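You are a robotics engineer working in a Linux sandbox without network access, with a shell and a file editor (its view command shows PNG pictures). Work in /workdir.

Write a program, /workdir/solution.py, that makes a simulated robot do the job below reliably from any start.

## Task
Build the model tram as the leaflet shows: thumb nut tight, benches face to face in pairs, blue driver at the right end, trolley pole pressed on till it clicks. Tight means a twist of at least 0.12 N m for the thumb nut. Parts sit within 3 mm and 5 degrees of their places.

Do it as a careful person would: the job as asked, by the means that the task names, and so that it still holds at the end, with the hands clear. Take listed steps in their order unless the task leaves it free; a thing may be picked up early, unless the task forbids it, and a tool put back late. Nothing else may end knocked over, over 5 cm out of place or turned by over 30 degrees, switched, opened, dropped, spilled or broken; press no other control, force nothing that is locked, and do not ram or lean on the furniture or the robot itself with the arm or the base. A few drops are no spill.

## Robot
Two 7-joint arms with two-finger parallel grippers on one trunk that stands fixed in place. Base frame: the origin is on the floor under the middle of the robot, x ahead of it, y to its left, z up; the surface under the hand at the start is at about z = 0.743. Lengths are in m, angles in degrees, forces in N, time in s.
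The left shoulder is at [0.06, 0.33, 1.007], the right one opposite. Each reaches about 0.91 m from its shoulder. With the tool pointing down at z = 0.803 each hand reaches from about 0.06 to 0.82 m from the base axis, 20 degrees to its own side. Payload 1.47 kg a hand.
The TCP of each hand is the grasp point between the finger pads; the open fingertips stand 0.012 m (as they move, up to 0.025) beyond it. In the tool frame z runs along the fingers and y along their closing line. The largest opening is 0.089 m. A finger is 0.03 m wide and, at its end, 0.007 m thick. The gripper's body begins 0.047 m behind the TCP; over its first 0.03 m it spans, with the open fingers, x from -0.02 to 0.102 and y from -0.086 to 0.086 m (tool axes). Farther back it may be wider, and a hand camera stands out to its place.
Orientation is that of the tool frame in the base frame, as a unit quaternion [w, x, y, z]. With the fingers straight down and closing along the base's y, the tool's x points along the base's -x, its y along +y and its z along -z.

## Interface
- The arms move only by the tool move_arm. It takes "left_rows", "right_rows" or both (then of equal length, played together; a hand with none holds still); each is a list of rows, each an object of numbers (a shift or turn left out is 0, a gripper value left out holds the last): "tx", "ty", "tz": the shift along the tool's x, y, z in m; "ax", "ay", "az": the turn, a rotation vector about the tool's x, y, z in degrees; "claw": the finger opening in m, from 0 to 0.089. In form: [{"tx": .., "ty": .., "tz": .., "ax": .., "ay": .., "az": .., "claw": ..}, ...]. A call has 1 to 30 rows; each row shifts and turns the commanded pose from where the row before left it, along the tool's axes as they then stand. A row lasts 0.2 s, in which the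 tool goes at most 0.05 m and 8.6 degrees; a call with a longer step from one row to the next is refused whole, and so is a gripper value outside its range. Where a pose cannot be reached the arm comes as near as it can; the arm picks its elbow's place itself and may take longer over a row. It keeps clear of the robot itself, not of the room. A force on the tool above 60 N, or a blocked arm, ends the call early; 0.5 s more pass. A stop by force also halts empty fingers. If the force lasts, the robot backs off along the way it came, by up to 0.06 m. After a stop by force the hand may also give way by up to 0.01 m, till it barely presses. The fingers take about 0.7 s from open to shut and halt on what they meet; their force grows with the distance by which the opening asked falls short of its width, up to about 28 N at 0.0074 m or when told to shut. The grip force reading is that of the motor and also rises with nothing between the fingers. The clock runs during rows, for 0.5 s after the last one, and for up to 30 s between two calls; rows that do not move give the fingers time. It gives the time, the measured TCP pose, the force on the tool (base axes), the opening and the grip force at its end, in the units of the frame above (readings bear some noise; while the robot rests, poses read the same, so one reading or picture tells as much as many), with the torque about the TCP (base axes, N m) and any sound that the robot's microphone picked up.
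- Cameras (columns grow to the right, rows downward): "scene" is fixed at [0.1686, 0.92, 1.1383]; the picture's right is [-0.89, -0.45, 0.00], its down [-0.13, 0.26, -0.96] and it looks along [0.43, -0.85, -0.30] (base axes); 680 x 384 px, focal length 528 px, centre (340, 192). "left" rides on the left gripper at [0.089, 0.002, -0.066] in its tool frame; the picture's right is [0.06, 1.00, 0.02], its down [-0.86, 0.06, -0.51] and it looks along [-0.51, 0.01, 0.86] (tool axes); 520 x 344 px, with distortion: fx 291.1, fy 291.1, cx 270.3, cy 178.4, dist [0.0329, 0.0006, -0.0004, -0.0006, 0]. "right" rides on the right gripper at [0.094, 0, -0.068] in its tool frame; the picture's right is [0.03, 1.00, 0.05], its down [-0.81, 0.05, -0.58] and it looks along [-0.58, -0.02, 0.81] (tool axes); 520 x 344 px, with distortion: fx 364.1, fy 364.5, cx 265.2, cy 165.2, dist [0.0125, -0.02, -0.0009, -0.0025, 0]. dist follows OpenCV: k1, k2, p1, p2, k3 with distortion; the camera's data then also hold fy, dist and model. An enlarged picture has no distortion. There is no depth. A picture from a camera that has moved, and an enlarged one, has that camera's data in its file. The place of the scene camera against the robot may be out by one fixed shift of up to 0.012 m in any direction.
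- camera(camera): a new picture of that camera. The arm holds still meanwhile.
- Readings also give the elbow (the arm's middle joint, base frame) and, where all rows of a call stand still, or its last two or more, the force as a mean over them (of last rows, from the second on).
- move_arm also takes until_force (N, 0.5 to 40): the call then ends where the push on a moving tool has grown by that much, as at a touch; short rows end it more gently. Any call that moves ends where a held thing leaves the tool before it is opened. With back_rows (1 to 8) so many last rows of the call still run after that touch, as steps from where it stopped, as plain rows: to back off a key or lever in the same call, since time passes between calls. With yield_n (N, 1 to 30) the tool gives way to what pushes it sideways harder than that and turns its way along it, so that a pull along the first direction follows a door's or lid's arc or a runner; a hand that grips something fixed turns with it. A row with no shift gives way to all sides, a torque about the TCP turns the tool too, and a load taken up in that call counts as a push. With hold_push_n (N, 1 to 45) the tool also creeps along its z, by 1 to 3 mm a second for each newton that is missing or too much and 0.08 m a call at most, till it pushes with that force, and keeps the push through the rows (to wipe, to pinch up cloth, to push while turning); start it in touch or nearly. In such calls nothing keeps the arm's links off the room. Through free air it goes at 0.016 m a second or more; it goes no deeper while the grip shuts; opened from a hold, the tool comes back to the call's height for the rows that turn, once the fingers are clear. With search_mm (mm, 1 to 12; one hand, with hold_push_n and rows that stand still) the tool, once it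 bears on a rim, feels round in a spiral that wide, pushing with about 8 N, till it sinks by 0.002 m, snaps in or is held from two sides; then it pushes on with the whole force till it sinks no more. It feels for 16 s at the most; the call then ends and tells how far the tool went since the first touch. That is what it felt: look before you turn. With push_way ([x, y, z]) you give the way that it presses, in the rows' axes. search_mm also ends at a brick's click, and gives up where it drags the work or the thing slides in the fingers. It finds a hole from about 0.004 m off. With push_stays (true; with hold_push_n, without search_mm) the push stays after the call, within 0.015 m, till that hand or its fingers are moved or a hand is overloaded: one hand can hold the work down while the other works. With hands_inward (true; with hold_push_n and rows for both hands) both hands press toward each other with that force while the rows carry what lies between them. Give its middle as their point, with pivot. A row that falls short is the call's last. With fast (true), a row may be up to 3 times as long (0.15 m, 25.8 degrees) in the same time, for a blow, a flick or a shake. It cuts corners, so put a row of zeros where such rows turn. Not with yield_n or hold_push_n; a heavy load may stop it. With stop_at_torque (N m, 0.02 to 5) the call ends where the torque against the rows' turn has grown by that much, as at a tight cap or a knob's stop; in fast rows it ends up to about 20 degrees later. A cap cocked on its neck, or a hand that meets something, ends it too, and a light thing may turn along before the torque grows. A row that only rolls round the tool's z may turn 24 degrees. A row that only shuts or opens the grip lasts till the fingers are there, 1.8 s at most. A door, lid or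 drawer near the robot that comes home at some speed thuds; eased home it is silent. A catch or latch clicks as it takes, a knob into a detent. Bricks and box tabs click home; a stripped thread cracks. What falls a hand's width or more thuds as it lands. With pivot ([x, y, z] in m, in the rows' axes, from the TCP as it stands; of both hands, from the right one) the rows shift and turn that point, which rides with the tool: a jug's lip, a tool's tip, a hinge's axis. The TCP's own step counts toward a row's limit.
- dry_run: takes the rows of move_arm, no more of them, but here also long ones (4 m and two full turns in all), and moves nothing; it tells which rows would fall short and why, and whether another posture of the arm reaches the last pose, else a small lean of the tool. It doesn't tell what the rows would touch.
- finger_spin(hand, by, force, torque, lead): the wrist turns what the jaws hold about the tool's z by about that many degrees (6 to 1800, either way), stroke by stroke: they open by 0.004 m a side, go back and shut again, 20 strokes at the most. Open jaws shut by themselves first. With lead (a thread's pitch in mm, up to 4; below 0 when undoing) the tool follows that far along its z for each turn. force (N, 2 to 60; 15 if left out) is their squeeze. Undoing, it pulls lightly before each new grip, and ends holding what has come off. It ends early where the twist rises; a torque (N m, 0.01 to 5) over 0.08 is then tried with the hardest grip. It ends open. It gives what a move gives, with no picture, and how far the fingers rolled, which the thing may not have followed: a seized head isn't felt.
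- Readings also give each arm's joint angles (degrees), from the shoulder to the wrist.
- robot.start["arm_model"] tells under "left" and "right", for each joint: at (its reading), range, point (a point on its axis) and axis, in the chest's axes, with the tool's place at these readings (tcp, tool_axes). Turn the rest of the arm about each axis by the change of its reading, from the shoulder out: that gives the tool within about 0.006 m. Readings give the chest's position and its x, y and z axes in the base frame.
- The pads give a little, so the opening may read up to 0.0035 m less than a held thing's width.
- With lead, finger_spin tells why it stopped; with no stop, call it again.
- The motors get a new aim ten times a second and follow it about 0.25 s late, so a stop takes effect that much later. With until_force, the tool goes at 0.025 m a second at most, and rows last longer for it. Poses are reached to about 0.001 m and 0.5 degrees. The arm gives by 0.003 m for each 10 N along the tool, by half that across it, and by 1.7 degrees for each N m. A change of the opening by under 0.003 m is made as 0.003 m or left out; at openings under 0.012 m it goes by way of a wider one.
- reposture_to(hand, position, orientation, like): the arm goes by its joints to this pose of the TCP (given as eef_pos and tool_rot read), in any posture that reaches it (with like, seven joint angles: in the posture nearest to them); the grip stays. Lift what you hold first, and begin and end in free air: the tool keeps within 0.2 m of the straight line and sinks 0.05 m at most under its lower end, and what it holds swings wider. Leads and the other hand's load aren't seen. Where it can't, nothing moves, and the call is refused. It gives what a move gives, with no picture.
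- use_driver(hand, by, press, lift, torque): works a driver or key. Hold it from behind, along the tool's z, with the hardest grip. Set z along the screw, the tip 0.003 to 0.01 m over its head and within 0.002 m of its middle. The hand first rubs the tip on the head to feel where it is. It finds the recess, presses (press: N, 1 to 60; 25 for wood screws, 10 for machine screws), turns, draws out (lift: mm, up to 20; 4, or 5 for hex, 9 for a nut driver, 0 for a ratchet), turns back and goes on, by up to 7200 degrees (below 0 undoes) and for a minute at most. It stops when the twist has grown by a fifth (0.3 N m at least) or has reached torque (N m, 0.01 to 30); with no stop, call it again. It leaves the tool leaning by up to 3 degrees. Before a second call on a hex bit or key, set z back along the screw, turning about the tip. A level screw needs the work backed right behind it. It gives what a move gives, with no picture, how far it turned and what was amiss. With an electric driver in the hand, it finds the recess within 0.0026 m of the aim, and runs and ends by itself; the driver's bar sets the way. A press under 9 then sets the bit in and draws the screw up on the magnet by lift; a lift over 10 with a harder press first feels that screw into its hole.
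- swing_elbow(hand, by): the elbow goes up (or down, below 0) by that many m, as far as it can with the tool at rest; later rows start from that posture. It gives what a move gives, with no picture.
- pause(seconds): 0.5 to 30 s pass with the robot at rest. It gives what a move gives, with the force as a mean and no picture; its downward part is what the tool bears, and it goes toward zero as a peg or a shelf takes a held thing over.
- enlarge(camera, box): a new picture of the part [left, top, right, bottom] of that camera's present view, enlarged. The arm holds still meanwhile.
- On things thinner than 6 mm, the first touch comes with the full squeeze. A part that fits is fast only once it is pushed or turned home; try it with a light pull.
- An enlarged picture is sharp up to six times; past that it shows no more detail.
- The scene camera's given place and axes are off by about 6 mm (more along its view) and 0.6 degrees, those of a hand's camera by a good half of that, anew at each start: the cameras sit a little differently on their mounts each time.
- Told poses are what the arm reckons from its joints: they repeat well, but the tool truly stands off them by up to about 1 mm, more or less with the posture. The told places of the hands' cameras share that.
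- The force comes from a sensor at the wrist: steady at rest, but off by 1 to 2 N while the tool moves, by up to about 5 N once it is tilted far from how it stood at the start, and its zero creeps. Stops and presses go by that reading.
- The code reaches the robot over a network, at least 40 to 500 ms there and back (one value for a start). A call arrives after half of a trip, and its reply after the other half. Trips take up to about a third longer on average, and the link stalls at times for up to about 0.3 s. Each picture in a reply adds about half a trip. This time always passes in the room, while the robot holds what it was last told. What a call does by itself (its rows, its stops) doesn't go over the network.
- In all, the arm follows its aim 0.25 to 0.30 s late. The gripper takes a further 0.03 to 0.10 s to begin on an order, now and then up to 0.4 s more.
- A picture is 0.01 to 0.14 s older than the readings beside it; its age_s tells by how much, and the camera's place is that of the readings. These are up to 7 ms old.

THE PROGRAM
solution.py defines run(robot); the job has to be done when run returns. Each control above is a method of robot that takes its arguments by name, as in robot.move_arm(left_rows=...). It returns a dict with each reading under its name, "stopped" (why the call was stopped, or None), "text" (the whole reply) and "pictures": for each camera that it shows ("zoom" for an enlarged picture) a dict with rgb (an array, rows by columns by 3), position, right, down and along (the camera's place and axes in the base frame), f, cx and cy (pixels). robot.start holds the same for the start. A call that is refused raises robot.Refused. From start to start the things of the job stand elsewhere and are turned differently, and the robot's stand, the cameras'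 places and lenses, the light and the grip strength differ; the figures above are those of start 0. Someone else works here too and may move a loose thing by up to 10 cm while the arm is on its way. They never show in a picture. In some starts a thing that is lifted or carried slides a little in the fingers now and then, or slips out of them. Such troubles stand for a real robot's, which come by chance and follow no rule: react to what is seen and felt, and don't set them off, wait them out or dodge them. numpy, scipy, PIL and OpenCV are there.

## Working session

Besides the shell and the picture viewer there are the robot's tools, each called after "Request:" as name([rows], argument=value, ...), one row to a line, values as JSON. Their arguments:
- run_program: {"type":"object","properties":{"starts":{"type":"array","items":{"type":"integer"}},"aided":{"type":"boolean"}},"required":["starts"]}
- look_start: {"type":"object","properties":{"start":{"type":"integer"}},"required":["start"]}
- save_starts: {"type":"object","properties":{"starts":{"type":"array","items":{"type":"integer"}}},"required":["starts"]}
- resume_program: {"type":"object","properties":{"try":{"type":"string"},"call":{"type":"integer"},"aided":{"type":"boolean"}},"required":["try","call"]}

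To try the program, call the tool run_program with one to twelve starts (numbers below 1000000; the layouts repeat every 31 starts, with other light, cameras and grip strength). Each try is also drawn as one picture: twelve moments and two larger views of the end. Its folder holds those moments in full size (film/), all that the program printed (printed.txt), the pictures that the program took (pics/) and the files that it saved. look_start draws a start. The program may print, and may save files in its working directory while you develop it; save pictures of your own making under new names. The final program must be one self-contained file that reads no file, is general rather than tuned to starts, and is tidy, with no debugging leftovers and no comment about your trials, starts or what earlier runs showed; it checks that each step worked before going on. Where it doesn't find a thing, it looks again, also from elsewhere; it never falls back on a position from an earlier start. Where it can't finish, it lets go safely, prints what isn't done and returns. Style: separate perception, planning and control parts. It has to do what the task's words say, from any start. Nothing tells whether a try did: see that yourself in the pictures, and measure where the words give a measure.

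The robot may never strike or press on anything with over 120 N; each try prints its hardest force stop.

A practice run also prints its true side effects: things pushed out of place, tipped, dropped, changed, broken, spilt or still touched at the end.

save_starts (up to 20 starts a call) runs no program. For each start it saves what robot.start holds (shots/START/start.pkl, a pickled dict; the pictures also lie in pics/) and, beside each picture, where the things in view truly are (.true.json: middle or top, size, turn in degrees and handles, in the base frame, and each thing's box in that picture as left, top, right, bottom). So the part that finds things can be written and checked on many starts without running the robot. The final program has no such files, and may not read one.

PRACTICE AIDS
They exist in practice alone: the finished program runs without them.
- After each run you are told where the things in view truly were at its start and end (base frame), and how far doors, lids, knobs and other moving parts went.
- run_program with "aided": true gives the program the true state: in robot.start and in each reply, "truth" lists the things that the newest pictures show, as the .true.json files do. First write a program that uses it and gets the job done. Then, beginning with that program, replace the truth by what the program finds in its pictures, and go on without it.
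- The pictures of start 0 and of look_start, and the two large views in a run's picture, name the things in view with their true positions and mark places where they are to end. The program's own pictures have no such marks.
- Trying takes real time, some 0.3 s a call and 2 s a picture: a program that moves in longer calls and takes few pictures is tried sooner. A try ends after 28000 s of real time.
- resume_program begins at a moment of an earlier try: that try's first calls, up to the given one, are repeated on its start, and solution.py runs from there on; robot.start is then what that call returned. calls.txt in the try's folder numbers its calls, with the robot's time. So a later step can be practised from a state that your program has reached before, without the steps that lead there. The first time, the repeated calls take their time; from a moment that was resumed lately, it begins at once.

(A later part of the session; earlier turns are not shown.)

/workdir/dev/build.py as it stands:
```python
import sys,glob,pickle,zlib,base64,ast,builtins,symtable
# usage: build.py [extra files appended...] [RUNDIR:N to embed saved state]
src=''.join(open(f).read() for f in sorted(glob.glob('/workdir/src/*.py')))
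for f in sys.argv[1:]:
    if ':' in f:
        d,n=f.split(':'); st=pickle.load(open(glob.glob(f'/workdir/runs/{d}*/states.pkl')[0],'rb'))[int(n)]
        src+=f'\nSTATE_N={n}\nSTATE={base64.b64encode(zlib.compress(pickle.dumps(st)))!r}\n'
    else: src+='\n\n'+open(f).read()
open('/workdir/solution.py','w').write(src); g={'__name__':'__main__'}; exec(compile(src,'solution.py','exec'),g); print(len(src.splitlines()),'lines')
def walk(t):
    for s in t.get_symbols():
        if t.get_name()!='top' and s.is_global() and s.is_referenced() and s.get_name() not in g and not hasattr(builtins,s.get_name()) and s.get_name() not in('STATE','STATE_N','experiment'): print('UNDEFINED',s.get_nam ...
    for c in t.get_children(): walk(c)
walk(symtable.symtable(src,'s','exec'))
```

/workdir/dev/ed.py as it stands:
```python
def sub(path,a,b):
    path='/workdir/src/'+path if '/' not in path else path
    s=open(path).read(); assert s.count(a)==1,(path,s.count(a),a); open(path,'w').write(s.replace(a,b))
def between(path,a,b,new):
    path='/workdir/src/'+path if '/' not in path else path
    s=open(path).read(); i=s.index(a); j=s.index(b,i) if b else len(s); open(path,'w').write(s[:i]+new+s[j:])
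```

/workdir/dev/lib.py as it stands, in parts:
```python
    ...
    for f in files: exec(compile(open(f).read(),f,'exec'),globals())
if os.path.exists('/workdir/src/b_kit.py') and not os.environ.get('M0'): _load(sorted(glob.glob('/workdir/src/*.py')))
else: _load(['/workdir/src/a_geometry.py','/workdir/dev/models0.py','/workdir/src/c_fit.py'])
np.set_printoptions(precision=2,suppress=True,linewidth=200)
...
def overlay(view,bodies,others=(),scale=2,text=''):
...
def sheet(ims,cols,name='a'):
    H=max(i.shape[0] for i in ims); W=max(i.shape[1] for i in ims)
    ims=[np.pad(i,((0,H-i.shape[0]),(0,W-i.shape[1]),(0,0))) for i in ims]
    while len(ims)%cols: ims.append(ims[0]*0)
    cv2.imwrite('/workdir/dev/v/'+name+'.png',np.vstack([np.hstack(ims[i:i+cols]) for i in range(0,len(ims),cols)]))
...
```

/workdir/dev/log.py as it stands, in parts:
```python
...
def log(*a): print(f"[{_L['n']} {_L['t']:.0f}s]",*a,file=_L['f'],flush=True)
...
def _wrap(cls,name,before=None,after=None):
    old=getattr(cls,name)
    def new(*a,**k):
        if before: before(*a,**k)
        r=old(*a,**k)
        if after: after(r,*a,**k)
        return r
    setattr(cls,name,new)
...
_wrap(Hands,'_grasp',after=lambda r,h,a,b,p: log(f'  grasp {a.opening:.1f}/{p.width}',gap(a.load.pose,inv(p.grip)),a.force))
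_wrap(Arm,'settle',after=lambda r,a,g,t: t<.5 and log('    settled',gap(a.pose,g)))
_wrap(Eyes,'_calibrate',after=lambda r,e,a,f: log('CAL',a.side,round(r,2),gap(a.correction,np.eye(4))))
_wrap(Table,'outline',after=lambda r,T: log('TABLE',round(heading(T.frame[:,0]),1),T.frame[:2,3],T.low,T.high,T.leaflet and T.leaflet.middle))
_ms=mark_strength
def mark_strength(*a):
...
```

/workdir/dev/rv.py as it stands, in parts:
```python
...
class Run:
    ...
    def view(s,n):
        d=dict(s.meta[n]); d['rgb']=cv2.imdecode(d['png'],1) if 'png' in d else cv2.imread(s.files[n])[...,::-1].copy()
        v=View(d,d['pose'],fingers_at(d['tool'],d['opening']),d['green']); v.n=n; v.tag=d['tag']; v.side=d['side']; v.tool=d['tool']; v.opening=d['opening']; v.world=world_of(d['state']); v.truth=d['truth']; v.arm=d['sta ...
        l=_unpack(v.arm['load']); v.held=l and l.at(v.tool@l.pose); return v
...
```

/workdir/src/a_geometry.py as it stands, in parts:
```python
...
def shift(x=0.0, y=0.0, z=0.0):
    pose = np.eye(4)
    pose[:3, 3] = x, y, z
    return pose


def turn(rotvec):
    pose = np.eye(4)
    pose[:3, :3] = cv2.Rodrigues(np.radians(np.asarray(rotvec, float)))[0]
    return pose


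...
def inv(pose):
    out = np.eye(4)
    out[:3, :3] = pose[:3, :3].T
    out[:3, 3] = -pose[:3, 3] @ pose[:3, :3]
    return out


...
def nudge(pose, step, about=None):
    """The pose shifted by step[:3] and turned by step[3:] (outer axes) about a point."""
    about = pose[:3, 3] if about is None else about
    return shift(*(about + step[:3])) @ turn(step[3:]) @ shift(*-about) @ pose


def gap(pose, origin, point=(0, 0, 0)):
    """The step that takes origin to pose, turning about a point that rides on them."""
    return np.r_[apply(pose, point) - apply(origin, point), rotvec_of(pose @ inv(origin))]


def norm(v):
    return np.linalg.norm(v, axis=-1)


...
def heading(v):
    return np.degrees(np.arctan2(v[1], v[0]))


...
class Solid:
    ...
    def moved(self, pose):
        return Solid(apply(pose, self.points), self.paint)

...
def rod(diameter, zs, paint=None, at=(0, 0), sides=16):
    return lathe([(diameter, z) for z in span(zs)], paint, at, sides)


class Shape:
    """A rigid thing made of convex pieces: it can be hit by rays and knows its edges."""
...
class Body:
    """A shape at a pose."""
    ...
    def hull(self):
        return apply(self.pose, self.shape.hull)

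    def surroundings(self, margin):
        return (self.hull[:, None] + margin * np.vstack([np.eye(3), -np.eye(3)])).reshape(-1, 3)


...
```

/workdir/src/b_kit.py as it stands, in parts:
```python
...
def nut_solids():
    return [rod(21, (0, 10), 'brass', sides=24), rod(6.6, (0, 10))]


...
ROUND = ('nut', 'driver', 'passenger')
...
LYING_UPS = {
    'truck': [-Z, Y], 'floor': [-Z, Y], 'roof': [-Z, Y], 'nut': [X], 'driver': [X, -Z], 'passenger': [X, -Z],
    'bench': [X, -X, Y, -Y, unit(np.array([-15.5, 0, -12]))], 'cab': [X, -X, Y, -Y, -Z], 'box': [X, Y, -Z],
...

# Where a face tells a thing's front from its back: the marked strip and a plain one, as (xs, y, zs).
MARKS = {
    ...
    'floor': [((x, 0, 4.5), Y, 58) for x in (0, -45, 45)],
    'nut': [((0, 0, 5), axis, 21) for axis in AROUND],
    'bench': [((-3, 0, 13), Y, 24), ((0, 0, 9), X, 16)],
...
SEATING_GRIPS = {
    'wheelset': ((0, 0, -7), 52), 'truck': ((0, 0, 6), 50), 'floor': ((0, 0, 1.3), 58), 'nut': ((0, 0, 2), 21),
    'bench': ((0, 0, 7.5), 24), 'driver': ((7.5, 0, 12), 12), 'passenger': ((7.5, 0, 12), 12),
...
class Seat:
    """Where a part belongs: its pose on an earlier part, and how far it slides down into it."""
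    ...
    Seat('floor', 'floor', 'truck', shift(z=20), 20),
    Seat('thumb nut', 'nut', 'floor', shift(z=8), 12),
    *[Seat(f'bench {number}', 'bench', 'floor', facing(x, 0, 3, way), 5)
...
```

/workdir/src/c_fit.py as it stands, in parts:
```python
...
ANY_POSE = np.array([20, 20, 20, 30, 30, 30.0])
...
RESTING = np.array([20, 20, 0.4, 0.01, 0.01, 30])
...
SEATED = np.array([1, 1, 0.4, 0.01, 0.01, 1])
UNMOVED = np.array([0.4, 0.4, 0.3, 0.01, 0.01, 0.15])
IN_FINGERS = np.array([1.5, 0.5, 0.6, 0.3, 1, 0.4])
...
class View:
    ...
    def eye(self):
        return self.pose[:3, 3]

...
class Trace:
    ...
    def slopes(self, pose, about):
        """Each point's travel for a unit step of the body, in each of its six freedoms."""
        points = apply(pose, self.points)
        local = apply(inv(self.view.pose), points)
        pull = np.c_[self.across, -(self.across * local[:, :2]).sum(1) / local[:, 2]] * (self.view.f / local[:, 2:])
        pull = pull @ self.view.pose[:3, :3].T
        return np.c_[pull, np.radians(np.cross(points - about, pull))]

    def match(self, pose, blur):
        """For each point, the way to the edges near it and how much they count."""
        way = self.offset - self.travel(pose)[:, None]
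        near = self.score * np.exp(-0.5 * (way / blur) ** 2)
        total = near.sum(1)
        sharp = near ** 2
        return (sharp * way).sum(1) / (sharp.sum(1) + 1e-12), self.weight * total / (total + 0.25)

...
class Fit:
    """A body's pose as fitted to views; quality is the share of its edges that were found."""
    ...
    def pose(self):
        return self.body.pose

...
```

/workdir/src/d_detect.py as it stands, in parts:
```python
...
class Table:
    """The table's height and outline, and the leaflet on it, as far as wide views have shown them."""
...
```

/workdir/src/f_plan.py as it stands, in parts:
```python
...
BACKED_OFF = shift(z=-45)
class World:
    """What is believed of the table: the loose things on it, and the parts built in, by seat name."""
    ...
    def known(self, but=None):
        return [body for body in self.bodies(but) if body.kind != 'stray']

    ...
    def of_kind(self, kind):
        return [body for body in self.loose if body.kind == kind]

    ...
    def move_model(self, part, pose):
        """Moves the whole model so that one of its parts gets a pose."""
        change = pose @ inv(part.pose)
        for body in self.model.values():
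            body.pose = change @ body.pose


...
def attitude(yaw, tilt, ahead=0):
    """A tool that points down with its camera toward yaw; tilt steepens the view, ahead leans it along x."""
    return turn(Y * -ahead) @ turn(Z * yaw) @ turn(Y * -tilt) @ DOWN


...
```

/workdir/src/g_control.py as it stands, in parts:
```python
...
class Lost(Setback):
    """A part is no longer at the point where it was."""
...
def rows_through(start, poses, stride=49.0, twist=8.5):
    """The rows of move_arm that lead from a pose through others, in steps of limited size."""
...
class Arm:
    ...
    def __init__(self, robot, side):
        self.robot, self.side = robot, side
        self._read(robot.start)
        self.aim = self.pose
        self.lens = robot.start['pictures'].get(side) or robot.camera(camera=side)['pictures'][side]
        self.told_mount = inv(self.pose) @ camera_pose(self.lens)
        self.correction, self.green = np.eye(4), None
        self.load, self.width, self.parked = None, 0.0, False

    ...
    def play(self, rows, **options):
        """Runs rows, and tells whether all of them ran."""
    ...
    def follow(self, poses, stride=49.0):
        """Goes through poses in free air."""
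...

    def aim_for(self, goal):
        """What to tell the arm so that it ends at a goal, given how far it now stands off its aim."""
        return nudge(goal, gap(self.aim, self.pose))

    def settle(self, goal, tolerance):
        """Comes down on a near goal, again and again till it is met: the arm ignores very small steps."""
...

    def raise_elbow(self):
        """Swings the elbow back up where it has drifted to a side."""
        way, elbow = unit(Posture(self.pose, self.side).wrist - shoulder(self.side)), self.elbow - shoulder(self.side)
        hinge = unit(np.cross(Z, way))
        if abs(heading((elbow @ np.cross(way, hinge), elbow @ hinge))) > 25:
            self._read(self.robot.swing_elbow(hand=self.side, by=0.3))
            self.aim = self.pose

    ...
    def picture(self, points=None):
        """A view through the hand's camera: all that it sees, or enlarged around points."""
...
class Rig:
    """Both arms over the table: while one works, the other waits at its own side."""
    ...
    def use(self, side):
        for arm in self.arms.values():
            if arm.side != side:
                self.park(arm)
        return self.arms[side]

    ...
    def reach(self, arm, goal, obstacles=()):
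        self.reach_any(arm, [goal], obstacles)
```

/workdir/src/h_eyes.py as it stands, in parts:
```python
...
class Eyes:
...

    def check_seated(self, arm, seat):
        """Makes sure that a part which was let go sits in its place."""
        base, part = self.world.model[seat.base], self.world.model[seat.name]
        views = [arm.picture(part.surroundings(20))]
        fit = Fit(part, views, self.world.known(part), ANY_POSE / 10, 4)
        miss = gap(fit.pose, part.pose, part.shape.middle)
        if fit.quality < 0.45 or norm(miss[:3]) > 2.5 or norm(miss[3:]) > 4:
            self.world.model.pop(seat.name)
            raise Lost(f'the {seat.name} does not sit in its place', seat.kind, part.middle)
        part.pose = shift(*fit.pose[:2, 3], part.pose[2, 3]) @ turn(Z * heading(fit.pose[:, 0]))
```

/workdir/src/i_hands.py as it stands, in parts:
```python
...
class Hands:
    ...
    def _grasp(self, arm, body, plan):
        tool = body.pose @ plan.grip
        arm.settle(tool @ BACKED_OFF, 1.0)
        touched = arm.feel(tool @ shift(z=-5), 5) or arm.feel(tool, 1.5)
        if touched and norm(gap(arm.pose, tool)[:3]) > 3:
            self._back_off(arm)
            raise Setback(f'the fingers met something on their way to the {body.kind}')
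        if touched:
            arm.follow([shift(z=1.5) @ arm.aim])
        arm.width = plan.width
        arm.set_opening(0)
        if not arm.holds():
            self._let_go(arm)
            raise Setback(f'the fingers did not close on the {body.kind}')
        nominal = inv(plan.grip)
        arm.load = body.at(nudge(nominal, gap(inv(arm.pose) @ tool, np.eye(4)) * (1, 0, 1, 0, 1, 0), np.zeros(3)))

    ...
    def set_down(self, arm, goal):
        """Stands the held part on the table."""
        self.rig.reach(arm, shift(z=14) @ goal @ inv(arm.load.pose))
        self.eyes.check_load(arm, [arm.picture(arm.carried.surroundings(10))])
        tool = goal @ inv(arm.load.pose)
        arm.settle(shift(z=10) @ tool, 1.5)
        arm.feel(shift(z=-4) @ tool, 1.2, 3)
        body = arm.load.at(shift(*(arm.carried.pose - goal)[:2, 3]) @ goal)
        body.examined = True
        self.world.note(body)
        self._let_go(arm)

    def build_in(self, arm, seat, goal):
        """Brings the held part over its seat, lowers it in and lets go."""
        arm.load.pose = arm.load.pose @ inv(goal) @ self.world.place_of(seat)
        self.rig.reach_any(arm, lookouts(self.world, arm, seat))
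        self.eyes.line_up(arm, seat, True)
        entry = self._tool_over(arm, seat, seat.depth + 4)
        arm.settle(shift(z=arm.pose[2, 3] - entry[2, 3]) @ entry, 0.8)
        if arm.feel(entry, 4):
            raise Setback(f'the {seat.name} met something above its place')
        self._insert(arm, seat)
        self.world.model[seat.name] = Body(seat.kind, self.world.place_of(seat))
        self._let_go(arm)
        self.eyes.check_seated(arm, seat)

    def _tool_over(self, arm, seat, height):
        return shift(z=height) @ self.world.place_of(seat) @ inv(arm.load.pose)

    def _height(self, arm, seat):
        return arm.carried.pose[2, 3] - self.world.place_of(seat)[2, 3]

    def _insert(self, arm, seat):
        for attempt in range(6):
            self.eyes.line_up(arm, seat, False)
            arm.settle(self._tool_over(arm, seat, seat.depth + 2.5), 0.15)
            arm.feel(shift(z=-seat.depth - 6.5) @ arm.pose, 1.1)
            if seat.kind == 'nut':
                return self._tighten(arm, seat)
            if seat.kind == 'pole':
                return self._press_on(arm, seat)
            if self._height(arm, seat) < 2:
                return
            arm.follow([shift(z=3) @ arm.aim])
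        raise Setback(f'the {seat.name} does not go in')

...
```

View /workdir/dev/v/a.png

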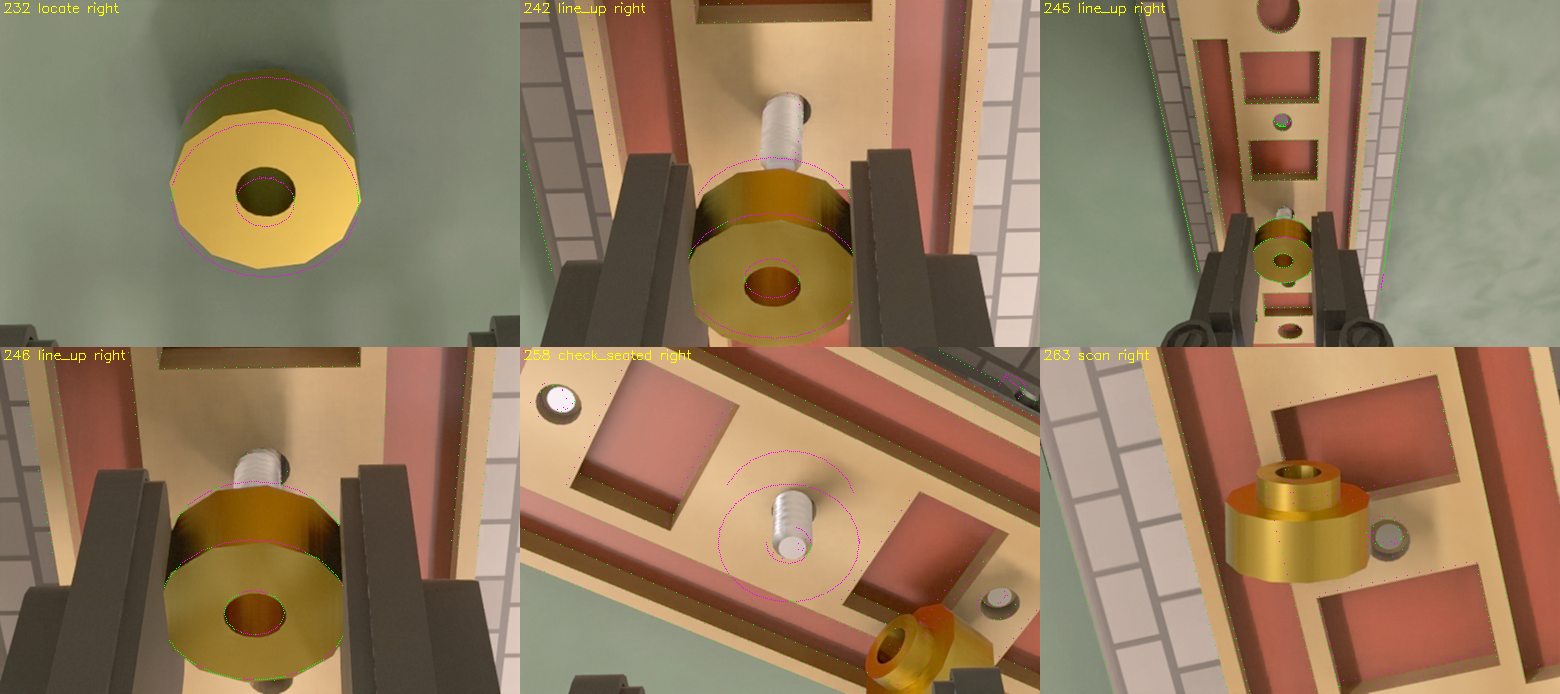

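```bash
cd /workdir/dev && cat > ba2.py <<'EOF'
# parametric shape fit: groups = [(pose, views, others, freedom)], make(params)->solids
from rv import *
def adjust(kind,make,P,groups,free=None,rounds=4,reach=3,sig=2.0):
    names=free or list(P); P=dict(P); P0=dict(P); poses=[g[0] for g in groups]
    for it in range(rounds):
        sh=Shape(make(**P)); dV=[(np.vstack([s.points for s in sorted(make(**{**P,n:P[n]+.01}),key=lambda s:s.paint is None)])-sh.vertices)/.01 for n in names]
        H=np.eye(len(names))/sig**2; b=np.array([P0[n]-P[n] for n in names])/sig**2; qs=[]
        for i,(p0,views,others,fr) in enumerate(groups):
            f=Fit(Body(kind,poses[i],sh),views,others,fr,reach if it==0 else 1.2); poses[i]=f.pose; qs.append(f.quality)
            if f.quality<.5: continue
            A=np.zeros((6+len(names),)*2); A[:6,:6]=f.stiffness; r=np.zeros(len(A))
            for t in f.traces:
                way,w=t.match(f.pose,max(1.2,(.5 if it<2 else .3)/t.pixel)); S=t.slopes(f.pose,f.body.middle); a,c,u=t.source[:,0].astype(int),t.source[:,1].astype(int),t.source[:,2:]
                J=np.c_[S,np.array([(((d[a]*(1-u)+d[c]*u)@f.pose[:3,:3].T)*S[:,:3]).sum(1) for d in dV]).T]; w=w*min(1,60/len(w))/max(.7,.12/t.pixel)**2
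                A+=J.T@(J*w[:,None]); r+=J.T@(way*w)
            K=A[6:,:6]@np.linalg.inv(A[:6,:6]); H+=A[6:,6:]-K@A[:6,6:]; b+=r[6:]-K@r[:6]
        d=np.linalg.solve(H,b)
        for n,x in zip(names,d): P[n]+=x
    sd=np.sqrt(np.diag(np.linalg.inv(H)))
    print(kind,'q',np.round(qs,2),' '.join(f'{n}={P[n]:.2f}({s:.2f})' for n,s in zip(names,sd)))
    return P,poses,Shape(make(**P))
EOF
cat > t12.py <<'EOF'
from ba2 import *
R=Run('016')
def make(D,d,h,H,b): return [rod(D,(h,H),'brass',sides=12),rod(d,(0,h),'brass'),rod(b,(0,H))]
P=dict(D=20.3,d=12,h=4.5,H=14.5,b=6.4); sh=Shape(make(**P)); groups=[]
ex=[n for n,d in R.meta.items() if d['tag']=='examine']; print(ex)
for ns in ([216],[232],ex[:2]+[276],[294],[313,317,323]):
    V=[R.view(n) for n in ns]; w=V[-1].world; b=w.of_kind('nut')[0]; best=None
    for flip in (0,180):
      for roll in (0,10,20):
        p=b.pose@shift(z=5)@turn(Y*flip)@turn(Z*roll)@shift(z=-9.5); fr=ANY_POSE/3
        if len(ns)==1 and ns[0]<250: p=b.pose@turn(Z*roll); fr=RESTING*(1,1,.1,1,1,1)
        f=Fit(Body('nut',p,sh),V,w.known(b),fr,6)
        if not best or f.quality>best.quality: best=f
    groups.append((best.pose,V,w.known(b),fr))
P,poses,sh=adjust('nut',make,P,groups)
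print([Body('nut',p,sh).hull[:,2].min()-R.view(216).world.table.level for p in poses])
sheet([cv2.resize(overlay(v,[Body('nut',p,sh)],scale=1),None,fx=.6,fy=.6,interpolation=cv2.INTER_AREA) for p,g in zip(poses,groups) for v in g[1]],5)
EOF
python3 t12.py
```

```text
[266, 269]
nut q [0.97 0.95 0.58 0.85 0.47] D=20.76(0.03) d=11.97(0.09) h=4.00(0.04) H=13.06(0.04) b=6.58(0.07)
[np.float64(-0.10446268475652687), np.float64(0.007321453326767369), np.float64(51.05083032131586), np.float64(-1.1606499637065326), np.float64(-3.5114366005581132)]
```

View /workdir/dev/v/a.png

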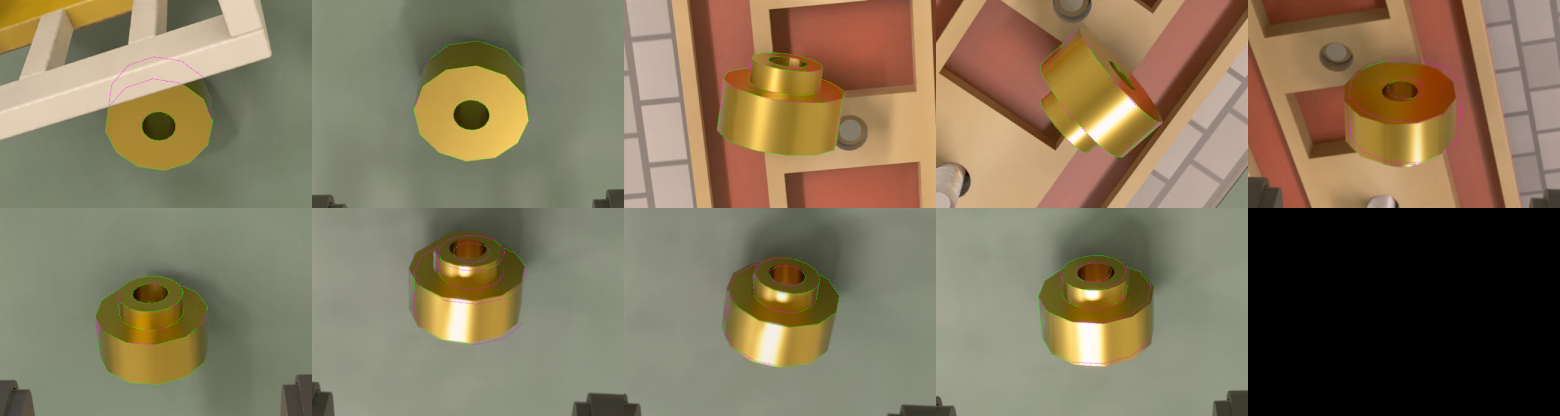

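```bash
cd /workdir/dev && python3 - <<'EOF'
from ed import *
sub('b_kit.py',"return [rod(21, (0, 10), 'brass', sides=24), rod(6.6, (0, 10))]","return [rod(12, (0, 4), 'brass'), rod(20.76, (4, 13), 'brass', sides=12).moved(turn(Z * 15)), rod(6.6, (0, 13))]")
sub('b_kit.py',"((0, 0, 5), axis, 21)","((0, 0, 8.5), axis, 20.3)")
sub('b_kit.py',"'nut': ((0, 0, 2), 21)","'nut': ((0, 0, 3), 20.3)")
sub('b_kit.py',"'nut': [X],","'nut': [X, -Z],")
EOF
cat > x3.py <<'EOF'
def run(robot):
    np.set_printoptions(precision=2,suppress=True,linewidth=220)
    W=World(Table(743)); rig=Rig(robot,W); a=rig.use('left'); rng=np.random.default_rng(0); f=open('log.txt','w')
    base=shift(620,-20,900)@attitude(-79,0); rig.reach(a,base); print('first',gap(a.pose,base),file=f)
    for axis in range(6):
        out=[]; start=a.aim; p0=a.pose
        for k in (1,2,3,4,5,4,3,2,1,0):
            a.follow([nudge(start,np.eye(6)[axis]*k*(.3 if axis<3 else .25))]); out.append(gap(a.pose,p0)[axis])
        print('steps',axis,np.array(out),file=f)
    for name,exc in (('z',[0,0,2,0,0,0]),('all',[1.5,1.5,2,1,1,1.5]),('dither',None)):
        for trial in range(4):
            goal=nudge(base,rng.uniform(-1,1,6)*(3,3,3,1,1,2)); out=[]
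            for it in range(4):
                aim=a.aim_for(goal)
                if exc: e=nudge(aim,np.array(exc,float)); a.follow([e,e,aim,aim])
                else: a.follow([nudge(aim,np.array([1.5,1.5,2,1,1,1.5])*k) for k in (1,1,-.7,-.7,.5,.5,-.3,-.3,.15,0,0)])
                out.append(gap(a.pose,goal))
            print(name,*out,'off',gap(a.aim,a.pose),file=f)
EOF
cd ..; python3 dev/build.py dev/x3.py
```

```text
2140 lines
```

Request:
run_program(starts=[7], aided=true)

```text
start 7: the program ran to its end; ended at 186 s after 114 calls; force stops 0; side effects: none; picture: runs/017_start7/film.png
truly, at the start (base frame, m): cobbled plinth middle [0.623, -0.021, 0.78], turned -79.0 degrees; wheelset middle [0.61, -0.36, 0.759], turned 125.0 degrees; wheelset middle [0.425, -0.472, 0.759], turned -81.0 degrees; tram truck middle [0.483, 0.136, 0.761], turned -18.0 degrees; tram floor middle [0.462, -0.069, 0.752], turned 80.0 degrees; tram bench middle [0.442, 0.234, 0.763], turned 89.0 degrees; tram bench middle [0.601, -0.266, 0.763], turned -142.0 degrees; tram bench middle [0.48, -0.342, 0.763], turned 11.0 degrees; tram bench middle [0.445, 0.514, 0.763], turned -92.0 degrees; driver figure middle [0.663, -0.269, 0.768], turned -105.0 degrees; passenger figure middle [0.539, -0.187, 0.768], turned -116.0 degrees; tram side middle [0.52, 0.32, 0.78], turned -72.0 degrees; tram side middle [0.562, 0.334, 0.78], turned 108.0 degrees; tram cab middle [0.439, -0.375, 0.776], turned -61.0 degrees; tram cab middle [0.571, -0.525, 0.776], turned -117.0 degrees; tram roof middle [0.772, 0.347, 0.764], turned 81.0 degrees
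truly, at the end (base frame, m): cobbled plinth middle [0.623, -0.021, 0.78], turned -79.0 degrees; wheelset middle [0.61, -0.36, 0.759], turned 125.0 degrees; wheelset middle [0.425, -0.472, 0.759], turned -81.0 degrees; tram truck middle [0.483, 0.136, 0.761], turned -18.0 degrees; tram floor middle [0.462, -0.069, 0.752], turned 80.0 degrees; tram bench middle [0.442, 0.234, 0.763], turned 89.0 degrees; tram bench middle [0.601, -0.266, 0.763], turned -142.0 degrees; tram bench middle [0.48, -0.342, 0.763], turned 11.0 degrees; tram bench middle [0.445, 0.514, 0.763], turned -92.0 degrees; driver figure middle [0.663, -0.269, 0.768], turned -105.0 degrees; passenger figure middle [0.539, -0.187, 0.768], turned -116.0 degrees; tram side middle [0.52, 0.32, 0.78], turned -72.0 degrees; tram side middle [0.562, 0.334, 0.78], turned 108.0 degrees; tram cab middle [0.439, -0.375, 0.776], turned -61.0 degrees; tram cab middle [0.571, -0.525, 0.776], turned -117.0 degrees; tram roof middle [0.772, 0.347, 0.764], turned 81.0 degrees
```

```bash
cd /workdir && cat runs/017_start7/log.txt
```

```text
first [-1.1   0.6   1.1   0.25 -0.06  0.12]
steps 0 [ 0.   0.9  0.8  0.8  1.9  1.9  0.9  0.9  0.9 -0.1]
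steps 1 [-0.1 -0.1  1.3  1.3  1.3  1.3  1.3  1.3  0.2  0.2]
steps 2 [ 0.   1.2  1.1  1.1  2.1  1.9  0.9  1.1  1.  -0.1]
steps 3 [0.   0.48 0.48 1.06 1.06 1.06 0.48 0.48 0.   0.  ]
steps 4 [0.56 0.56 0.97 0.97 1.54 1.54 0.97 0.97 0.48 0.  ]
steps 5 [ 0.    0.48  0.48  0.97  0.97  0.97  0.48  0.48 -0.09  0.  ]
z [ 0.98  0.38  0.15 -0.26  0.23 -0.06] [-0.52 -0.02  0.15  0.21 -0.29 -0.06] [-0.22 -0.42 -0.05 -0.35  0.3  -0.06] [ 0.38 -0.12 -0.65  0.21 -0.29 -0.06] off [ 1.09 -0.23 -0.52 -0.05  0.11  0.12]
z [ 0.06  0.42  0.14 -0.06  0.34  0.32] [-0.24 -0.58  0.54 -0.1  -0.23 -0.25] [-0.34  0.02 -0.16 -0.1  -0.23 -0.25] [ 0.06  0.32 -0.16  0.35  0.29  0.32] off [ 1.55 -0.42 -0.87 -0.14 -0.07 -0.02]
z [ 0.26 -0.3   0.52 -0.25  0.16 -0.29] [ 0.36  0.6  -0.78  0.32  0.14  0.28] [ 0.16 -0.7   1.02 -0.28 -0.41  0.28] [-0.64  0.3  -0.28  0.32  0.14 -0.3 ] off [ 1.42 -0.31 -1.36 -0.26 -0.1   0.  ]
z [-0.1  -0.24  0.13 -0.17 -0.03 -0.14] [ 0.5  -0.04  0.03 -0.17 -0.03 -0.14] [-0.5   0.86 -0.47 -0.17 -0.02  0.34] [ 0.6  -0.94  0.03  0.4  -0.05 -0.14] off [ 0.92  0.03 -1.08 -0.13  0.02  0.09]
all [-0.39  0.1   0.82 -0.1  -0.04  0.09] [ 0.11  0.2  -0.58 -0.11  0.12  0.01] [-0.39  0.2   0.12  0.22 -0.01 -0.16] [ 0.31 -0.3   0.32 -0.17 -0.13  0.09] off [ 1.29 -0.16 -1.75  0.03  0.1   0.06]
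all [-0.63 -0.03 -0.21  0.28  0.1  -0.01] [ 0.47  0.07 -0.01 -0.38  0.2   0.06] [-0.23  0.07 -0.31  0.28  0.1  -0.1 ] [-0.23 -0.33  0.39 -0.03 -0.09  0.06] off [ 1.91  0.08 -1.6  -0.11 -0.21  0.05]
all [ 0.68  0.06 -0.2   0.2  -0.07  0.1 ] [-0.12  0.36  0.1  -0.36 -0.2   0.1 ] [-0.42 -0.44 -0.2   0.01  0.24  0.01] [ 0.38  0.06 -0.    0.21 -0.23 -0.31] off [ 1.37  0.02 -1.29 -0.16  0.06  0.14]
all [-0.27  0.47  0.35 -0.18  0.19  0.2 ] [ 0.13  0.27 -0.05 -0.02  0.21 -0.05] [-0.07  0.07 -0.05 -0.04 -0.36 -0.05] [ 0.53 -0.43 -0.35  0.14  0.23 -0.05] off [ 1.03 -0.37 -1.19 -0.07 -0.21  0.08]
dither [ 0.1  -0.1  -0.22  0.2   0.11  0.17] [-0.    0.    0.18 -0.44 -0.11  0.01] [-0.4  -0.5   0.18  0.22 -0.21  0.1 ] [-0.1   0.3  -0.12 -0.13  0.08 -0.06] off [ 1.45 -0.08 -1.2   0.08 -0.09 -0.14]
dither [-0.12 -0.1  -0.3   0.04 -0.13 -0.29] [ 0.58  0.2   0.2  -0.    0.35  0.2 ] [-0.22  0.2   0.9  -0.03 -0.22  0.04] [-0.42  0.3  -0.6   0.04 -0.13 -0.13] off [ 1.62 -0.68 -1.39  0.03  0.05  0.04]
dither [ 0.27 -1.19  0.46  0.03  0.1  -0.24] [-0.03  0.61 -0.34 -0.11 -0.08  0.33] [-0.03 -0.19 -0.34 -0.04  0.01  0.08] [ 0.27  0.41  0.36  0.12  0.02 -0.08] off [ 1.12 -0.31 -1.51  0.04  0.01 -0.05]
dither [-0.1  -0.05  0.01 -0.05 -0.01 -0.05] [-0.1  -0.45 -0.19 -0.07  0.15  0.04] [ 0.1  -0.35  0.21  0.06 -0.25  0.04] [-0.4   0.05 -0.19  0.11  0.   -0.12] off [ 1.61  0.5  -1.35 -0.02  0.12  0.03]
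```

```bash
cd /workdir/dev && cat > x3.py <<'EOF'
def run(robot):
    np.set_printoptions(precision=2,suppress=True,linewidth=220)
    W=World(Table(743)); rig=Rig(robot,W); a=rig.use('left'); rng=np.random.default_rng(0); f=open('log.txt','w')
    base=shift(620,-20,900)@attitude(-60,0); rig.reach(a,base); print('first',gap(a.pose,base),file=f)
    def test(name,step,exc,n=10):
        out=[]
        for k in range(n):
            aim=nudge(base,np.array(step,float)*k)
            a.follow([*[nudge(aim,np.array(e,float)) for e in exc for _ in (0,1)],aim,aim]); out.append(gap(a.pose,base))
        print(name,step,exc,file=f); print((np.array(out)-out[0]).T,file=f)
    test('x',[.2,0,0,0,0,0],[[0,0,2,0,0,0]])
    test('y',[0,.2,0,0,0,0],[[0,0,8,0,0,0]])
    test('x',[.2,0,0,0,0,0],[[3,0,0,0,0,0]])
    test('xy',[.2,.1,0,0,0,0],[])
    test('rz',[0,0,0,0,0,.1],[[0,0,0,0,0,2]])
    test('rz',[0,0,0,0,0,.1],[[0,0,3,2,0,0],[0,0,3,0,0,0]])
    test('rxz',[0,0,0,.1,0,.05],[])
EOF
cd ..; python3 dev/build.py dev/x3.py
```

```text
2139 lines
```

Request:
run_program(starts=[7], aided=true)

```text
start 7: the program ran to its end; ended at 131 s after 76 calls; force stops 0; side effects: none; picture: runs/018_start7/film.png
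truly, at the start (base frame, m): cobbled plinth middle [0.623, -0.021, 0.78], turned -79.0 degrees; wheelset middle [0.61, -0.36, 0.759], turned 125.0 degrees; wheelset middle [0.425, -0.472, 0.759], turned -81.0 degrees; tram truck middle [0.483, 0.136, 0.761], turned -18.0 degrees; tram floor middle [0.462, -0.069, 0.752], turned 80.0 degrees; tram bench middle [0.442, 0.234, 0.763], turned 89.0 degrees; tram bench middle [0.601, -0.266, 0.763], turned -142.0 degrees; tram bench middle [0.48, -0.342, 0.763], turned 11.0 degrees; tram bench middle [0.445, 0.514, 0.763], turned -92.0 degrees; driver figure middle [0.663, -0.269, 0.768], turned -105.0 degrees; passenger figure middle [0.539, -0.187, 0.768], turned -116.0 degrees; tram side middle [0.52, 0.32, 0.78], turned -72.0 degrees; tram side middle [0.562, 0.334, 0.78], turned 108.0 degrees; tram cab middle [0.439, -0.375, 0.776], turned -61.0 degrees; tram cab middle [0.571, -0.525, 0.776], turned -117.0 degrees; tram roof middle [0.772, 0.347, 0.764], turned 81.0 degrees
truly, at the end (base frame, m): cobbled plinth middle [0.623, -0.021, 0.78], turned -79.0 degrees; wheelset middle [0.61, -0.36, 0.759], turned 125.0 degrees; wheelset middle [0.425, -0.472, 0.759], turned -81.0 degrees; tram truck middle [0.483, 0.136, 0.761], turned -18.0 degrees; tram floor middle [0.462, -0.069, 0.752], turned 80.0 degrees; tram bench middle [0.442, 0.234, 0.763], turned 89.0 degrees; tram bench middle [0.601, -0.266, 0.763], turned -142.0 degrees; tram bench middle [0.48, -0.342, 0.763], turned 11.0 degrees; tram bench middle [0.445, 0.514, 0.763], turned -92.0 degrees; driver figure middle [0.663, -0.269, 0.768], turned -105.0 degrees; passenger figure middle [0.539, -0.187, 0.768], turned -116.0 degrees; tram side middle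 [0.52, 0.32, 0.78], turned -72.0 degrees; tram side middle [0.562, 0.334, 0.78], turned 108.0 degrees; tram cab middle [0.439, -0.375, 0.776], turned -61.0 degrees; tram cab middle [0.571, -0.525, 0.776], turned -117.0 degrees; tram roof middle [0.772, 0.347, 0.764], turned 81.0 degrees
```

```bash
cd /workdir && cat runs/018_start7/log.txt | tr -s ' '
```

```text
first [-0.7 0.5 0.6 0.27 0.24 0.16]
x [0.2, 0, 0, 0, 0, 0] [[0, 0, 2, 0, 0, 0]]
[[ 0. 1. 1.1 1.1 1.1 1.2 1.3 2.1 2.3 2.6]
 [ 0. 0.1 0. 0. 0.1 0.1 -0.3 0. 0.2 0.4]
 [ 0. -0.3 0. 0.1 0. 0.2 0.3 0. 0. 0.1]
 [ 0. 0. 0. 0. 0. 0. 0. 0. 0. 0. ]
 [ 0. 0. 0. 0. 0. 0. 0. 0. 0. 0. ]
 [ 0. 0. 0. 0. 0. 0. 0. 0. 0. 0. ]]
y [0, 0.2, 0, 0, 0, 0] [[0, 0, 8, 0, 0, 0]]
[[ 0. 0.1 -0.1 -0.3 -0.7 0.2 -0.2 0.1 -0.1 -0.1]
 [ 0. 0.1 0.1 0.3 1. 1.3 1.2 1.1 1.7 1.7]
 [ 0. 0. 0.1 -0.3 0.3 0. 0. -0.4 0.1 -0.2]
 [ 0. 0. 0. 0. 0. 0. 0. 0. 0. 0. ]
 [ 0. 0. 0. 0. 0. 0. 0. 0. 0. 0. ]
 [ 0. 0. 0. 0. 0. 0. 0. 0. 0. 0. ]]
x [0.2, 0, 0, 0, 0, 0] [[3, 0, 0, 0, 0, 0]]
[[ 0. 0.2 0.3 0. 0.4 0.7 1.1 1.3 1.5 1.6]
 [ 0. 0.2 0.2 0.4 0.4 1.1 0.1 0.4 0.6 0.9]
 [ 0. 0.1 0.3 -0.2 0.2 0. 0. -0.1 -0.2 -0.6]
 [ 0. 0. 0. 0. 0. 0. 0. 0. 0. 0. ]
 [ 0. 0. 0. 0. 0. 0. 0. 0. 0. 0. ]
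 [ 0. 0. 0. 0. 0. 0. 0. 0. 0. 0. ]]
xy [0.2, 0.1, 0, 0, 0, 0] []
[[ 0. 0.1 0.1 1.1 1. 1. 1. 1. 1.9 1.9]
 [ 0. 0. 0. 0.2 0.2 0.2 0.2 0.2 0.4 0.4]
 [ 0. 0. 0. -0.4 -0.3 -0.3 -0.3 -0.3 -0.1 0. ]
 [ 0. 0. 0. 0. 0. 0. 0. 0. 0. 0. ]
 [ 0. 0. 0. 0. 0. 0. 0. 0. 0. 0. ]
 [ 0. 0. 0. 0. 0. 0. 0. 0. 0. 0. ]]
rz [0, 0, 0, 0, 0, 0.1] [[0, 0, 0, 0, 0, 2]]
[[ 0. -0.2 -0.2 -0.3 -0.2 -0.1 0. 0.1 0.2 0. ]
 [ 0. -0.2 -0.3 -0.5 -0.3 -0.2 -0.2 -0.2 0. 0.1 ]
 [ 0. 0.1 0. 0. 0.1 -0.1 -0.1 -0.1 -0.1 -0.5 ]
 [ 0. -0. -0.04 -0.04 0.21 0.21 0.21 0.16 0.31 0.31]
 [ 0. -0. 0.16 0.16 0.14 0.14 0.14 0.04 0.08 0.08]
 [ 0. 0.36 0.61 0.77 0.61 0.77 0.77 0.77 0.92 0.92]]
rz [0, 0, 0, 0, 0, 0.1] [[0, 0, 3, 2, 0, 0], [0, 0, 3, 0, 0, 0]]
[[ 0. 0. 0.2 0.5 0.1 0. 0.7 0.4 -0.1 0.3 ]
 [ 0. 0.1 0.2 0.2 0.3 0.2 0.1 -0.3 -0.2 0.1 ]
 [ 0. -0.1 0.1 -0.5 -0.2 -0.5 0. -0.4 -0.2 -1. ]
 [ 0. 0. -0.06 -0. -0.16 -0. -0.16 -0. -0.26 0. ]
 [ 0. 0. -0.1 0. -0.04 0. -0.04 0. 0.02 -0. ]
 [ 0. 0. 0.16 0.41 0.41 0.41 0.67 0.67 0.57 1.02]]
rxz [0, 0, 0, 0.1, 0, 0.05] []
[[ 0. 0.1 0.1 0.1 0.1 0.1 0.1 0.1 0.1 0.1 ]
 [ 0. 0. 0. 0. 0. -0.1 -0.1 -0.1 -0.1 -0.1 ]
 [ 0. 0.1 0.1 0.1 0.1 0. 0.1 0.1 0.1 0.1 ]
 [ 0. 0. 0. 0. 0. 0.47 0.47 0.47 0.47 0.47]
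 [ 0. 0. 0. 0. 0. 0.13 0.13 0.13 0.13 0.13]
 [ 0. 0. 0. 0. 0. 0.51 0.51 0.51 0.51 0.51]]
```

```bash
cd /workdir/dev && python3 - <<'EOF'
from ed import *
between('g_control.py',"    def aim_for(self, goal):","    def raise_elbow",'''    def settle(self, goal, tries=3):
        """Goes to a near goal, and learns from a few tries how far the arm stands off its aim there."""
        offsets = [gap(self.aim, self.pose)]
        for _ in range(tries):
            aim = nudge(goal, np.mean(offsets, 0))
            self.follow([shift(z=3) @ aim, aim, aim], 10)
            offsets.append(gap(self.aim, self.pose))
        self.offset = np.mean(offsets, 0)

    def feel(self, goal, stride, force=4.0):
        """Goes straight toward a near goal, and tells whether it touched something on the way."""
        aim = nudge(goal, self.offset)
        rows, self.aim = rows_through(self.aim, [aim], stride), aim
        return not self.play(rows, until_force=force)

''')
sub('g_control.py',"        self.aim = self.pose\n        self.lens","        self.aim, self.offset = self.pose, np.zeros(6)\n        self.lens")
sub('i_hands.py',"arm.settle(tool @ BACKED_OFF, 1.0)","arm.settle(tool @ BACKED_OFF, 1)")
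sub('i_hands.py',"arm.settle(shift(z=10) @ tool, 1.5)","arm.settle(shift(z=10) @ tool, 1)")
sub('i_hands.py',"@ entry, 0.8)","@ entry, 1)")
sub('i_hands.py',"""seat.depth + 2.5), 0.15)
            arm.feel(shift(z=-seat.depth - 6.5) @ arm.pose, 1.1)
""","""seat.depth + 3))
            arm.feel(self._tool_over(arm, seat, -4), 1.5)
            self._height(arm, seat)
""")
sub('/workdir/dev/log.py',"lambda r,a,g,t: t<.5 and log('    settled',gap(a.pose,g)))","lambda r,a,g,t=3: t>1 and log('    settled',gap(a.pose,g),'offset',a.offset))")
sub('/workdir/dev/log.py',"_ms=mark","_wrap(Arm,'spin',after=lambda r,a,*_,**k: log('    spun',a.pose[:3,3],a.opening,a.force,a.torque,a.roll))\n_ms=mark")
EOF
cd ..; python3 dev/build.py dev/log.py 016:210
```

```text
2204 lines
```

Request:
resume_program(try="016_start7", call=210, aided=true)

```text
start 7: the program ran to its end; ended at 646 s after 103 calls; force stops 0; side effects: none; picture: runs/019_start7/film.png
truly, at the start (base frame, m): cobbled plinth middle [0.623, -0.021, 0.78], turned -79.0 degrees; wheelset middle [0.61, -0.36, 0.759], turned 125.0 degrees; wheelset middle [0.425, -0.472, 0.759], turned -81.0 degrees; tram truck middle [0.483, 0.136, 0.761], turned -18.0 degrees; tram floor middle [0.462, -0.069, 0.752], turned 80.0 degrees; tram bench middle [0.442, 0.234, 0.763], turned 89.0 degrees; tram bench middle [0.601, -0.266, 0.763], turned -142.0 degrees; tram bench middle [0.48, -0.342, 0.763], turned 11.0 degrees; tram bench middle [0.445, 0.514, 0.763], turned -92.0 degrees; driver figure middle [0.663, -0.269, 0.768], turned -105.0 degrees; passenger figure middle [0.539, -0.187, 0.768], turned -116.0 degrees; tram side middle [0.52, 0.32, 0.78], turned -72.0 degrees; tram side middle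 [0.562, 0.334, 0.78], turned 108.0 degrees; tram cab middle [0.439, -0.375, 0.776], turned -61.0 degrees; tram cab middle [0.571, -0.525, 0.776], turned -117.0 degrees; tram roof middle [0.772, 0.347, 0.764], turned 81.0 degrees
truly, at the end (base frame, m): cobbled plinth middle [0.624, -0.022, 0.78], turned -79.0 degrees; tram truck middle [0.624, -0.023, 0.785], turned -79.0 degrees; tram floor middle [0.624, -0.023, 0.796], turned -80.0 degrees; tram bench middle [0.442, 0.234, 0.763], turned 89.0 degrees; tram bench middle [0.601, -0.266, 0.763], turned -142.0 degrees; tram bench middle [0.48, -0.342, 0.763], turned 11.0 degrees; tram bench middle [0.445, 0.514, 0.763], turned -92.0 degrees; driver figure middle [0.663, -0.269, 0.768], turned -105.0 degrees; passenger figure middle [0.539, -0.187, 0.768], turned -116.0 degrees; tram side middle [0.52, 0.32, 0.78], turned -72.0 degrees; tram side middle [0.562, 0.334, 0.78], turned 108.0 degrees; tram cab middle [0.439, -0.375, 0.776], turned -61.0 degrees; tram cab middle [0.571, -0.525, 0.776], turned -117.0 degrees; tram roof middle [0.772, 0.347, 0.764], turned 81.0 degrees; destination box middle [0.757, -0.074, 0.757], turned -1.0 degrees; destination box middle [0.56, -0.449, 0.757], turned 131.0 degrees
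Setback: the nut lies a little differently
Setback: the thumb nut does not sit in its place
Giving up no nut can be found
Not done: thumb nut, bench 1, bench 2, bench 3, bench 4, driver, passenger, near side, far side, right cab, left cab, roof, right destination box, left destination box, trolley pole
```

```bash
cd /workdir && cat runs/019*/log.txt | tr -s ' ' | cut -c1-230 | head -70
```

```text
[212 0s] PLAN thumb nut right nut [ 455. -413. 755.] cost 7.0 w20.3 lean 0 [ 480. -440. 749.]
[218 351s] fit _fit_or_forget nut q=0.84 n=531 [ 0.44 0.84 0.46 0. 0. -8.35]
[218 351s] SETBACK the nut lies a little differently
[218 351s] PLAN thumb nut right nut [ 456. -412. 755.] cost 0.0 w20.3 lean 0 seat
[222 354s] fit _fit_or_forget nut q=0.89 n=524 [-0.2 0.16 0.22 0. 0. -1.57]
[226 361s] grasp 19.6/20.3 [ 0.25 0. -0.12 -0. -0.1 0. ] [-0.7 0.6 0.8]
[231 367s] fit check_load nut q=0.80 n=489 [-0.28 0.03 0.24 0.07 0.01 -0.42]
[231 367s] fit check_load nut q=0.80 n=488 [-0.34 0.02 0.3 0.14 -0.05 -0.7 ]
[231 367s] fit line_up floor q=0.86 n=643 [-1.08 -0.11 0.13 -0. 0. 0.08]
[235 370s] fit check_load nut q=0.81 n=533 [-0.16 0.18 0.17 0.08 -0. -0.4 ]
[235 370s] fit check_load nut q=0.81 n=534 [-0.24 0.17 0.24 0.15 -0.07 -0.63]
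[235 370s] fit line_up floor q=0.87 n=618 [ 0.02 0.01 -0.1 -0. 0. -0.03]
[238 375s] settled [-0.05 0.07 0.11 0.01 0.11 0. ] offset [ 0.67 -0. 0.63 0.08 -0.27 0.09]
[239 378s] HEIGHT thumb nut 6.21 F [-0.6 0.7 0.9] T [-0.09 -0.12 0.01] off [-0.18 0.54 6.21]
[240 447s] < finger_spin fingers rolled: 1140.0 | strokes: 7
[240 447s] spun [624.2 -21.5 831.9] 29.6 [-1. 0.8 0.6] [-0.12 -0.16 -0.01] -159.5
[241 524s] < finger_spin fingers rolled: 1041.0 | strokes: 8 | stopped: the twist at the wrist rose to the torque asked for
[241 524s] spun [623.3 -22.2 829.2] 29.6 [-1.3 1.1 1. ] [-0.16 -0.19 0. ] -80.4
[244 526s] fit check_seated nut q=0.82 n=381 [ 1.05 -0.46 0.33 0.28 0.26 -7.55]
[244 526s] SETBACK the thumb nut does not sit in its place
[264 562s] note stray [508. 410. 760.] 11 [0. 0. 1.]
[286 595s] note side [520. 321. 781.] -72 [ 0. -0. 1.]
[302 623s] note stray [ 447. -389. 759.] 29 [0. 0. 1.]
[313 646s] END real 297 cpu 15
```

```bash
cd /workdir/dev && python3 - <<'EOF'
from ed import *
between('h_eyes.py',"    def check_seated",None,'''    def check_seated(self, arm, seat):
        """Makes sure that a part which was let go sits in its place."""
        world, part, base = self.world, self.world.model[seat.name], self.world.model[seat.base]
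        views = [arm.picture(part.surroundings(20))]
        below = Fit(base, views, world.known(base), SEATED, 3)
        if below.quality > 0.5 and below.count > 80:
            world.move_model(base, below.pose)
        fit = Fit(part, views, world.known(part), LET_GO, 4)
        if fit.quality < 0.45 or not sits_at(fit.body, part.pose):
            del world.model[seat.name]
            raise Lost(f'the {seat.name} does not sit in its place', seat.kind, part.middle)
        part.pose = shift(*fit.pose[:2, 3], part.pose[2, 3]) @ turn(Z * (heading(fit.pose[:, 1]) - 90))
''')
sub('c_fit.py',"UNMOVED =","LET_GO = np.array([2, 2, 0.7, 2, 2, 4])\nUNMOVED =")
sub('b_kit.py',"""# Where a face tells""",'''def sits_at(body, place):
    """Whether a part is well within the allowed distance and angle of a place."""
    miss = gap(inv(place) @ body.pose, np.eye(4), body.shape.middle)
    counted = (1, 1, 0) if body.kind in ROUND else (1, 0, 1) if body.kind == 'wheelset' else (1, 1, 1)
    return norm(miss[:3]) < 2.5 and norm(miss[3:] * counted) < 4


# Where a face tells''')
sub('b_kit.py',"Seat('thumb nut', 'nut', 'floor', shift(z=8), 12)","Seat('thumb nut', 'nut', 'floor', shift(z=8), 12)")
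EOF
cd ..; head -3 runs/019_start7/calls.txt; tail -2 runs/019_start7/calls.txt; python3 dev/build.py dev/log.py 016:210
```

```text
1 0.1 s dry_run
2 6.4 s move_arm
3 7.3 s move_arm
312 641.8 s dry_run
313 646.1 s move_arm
2214 lines
```

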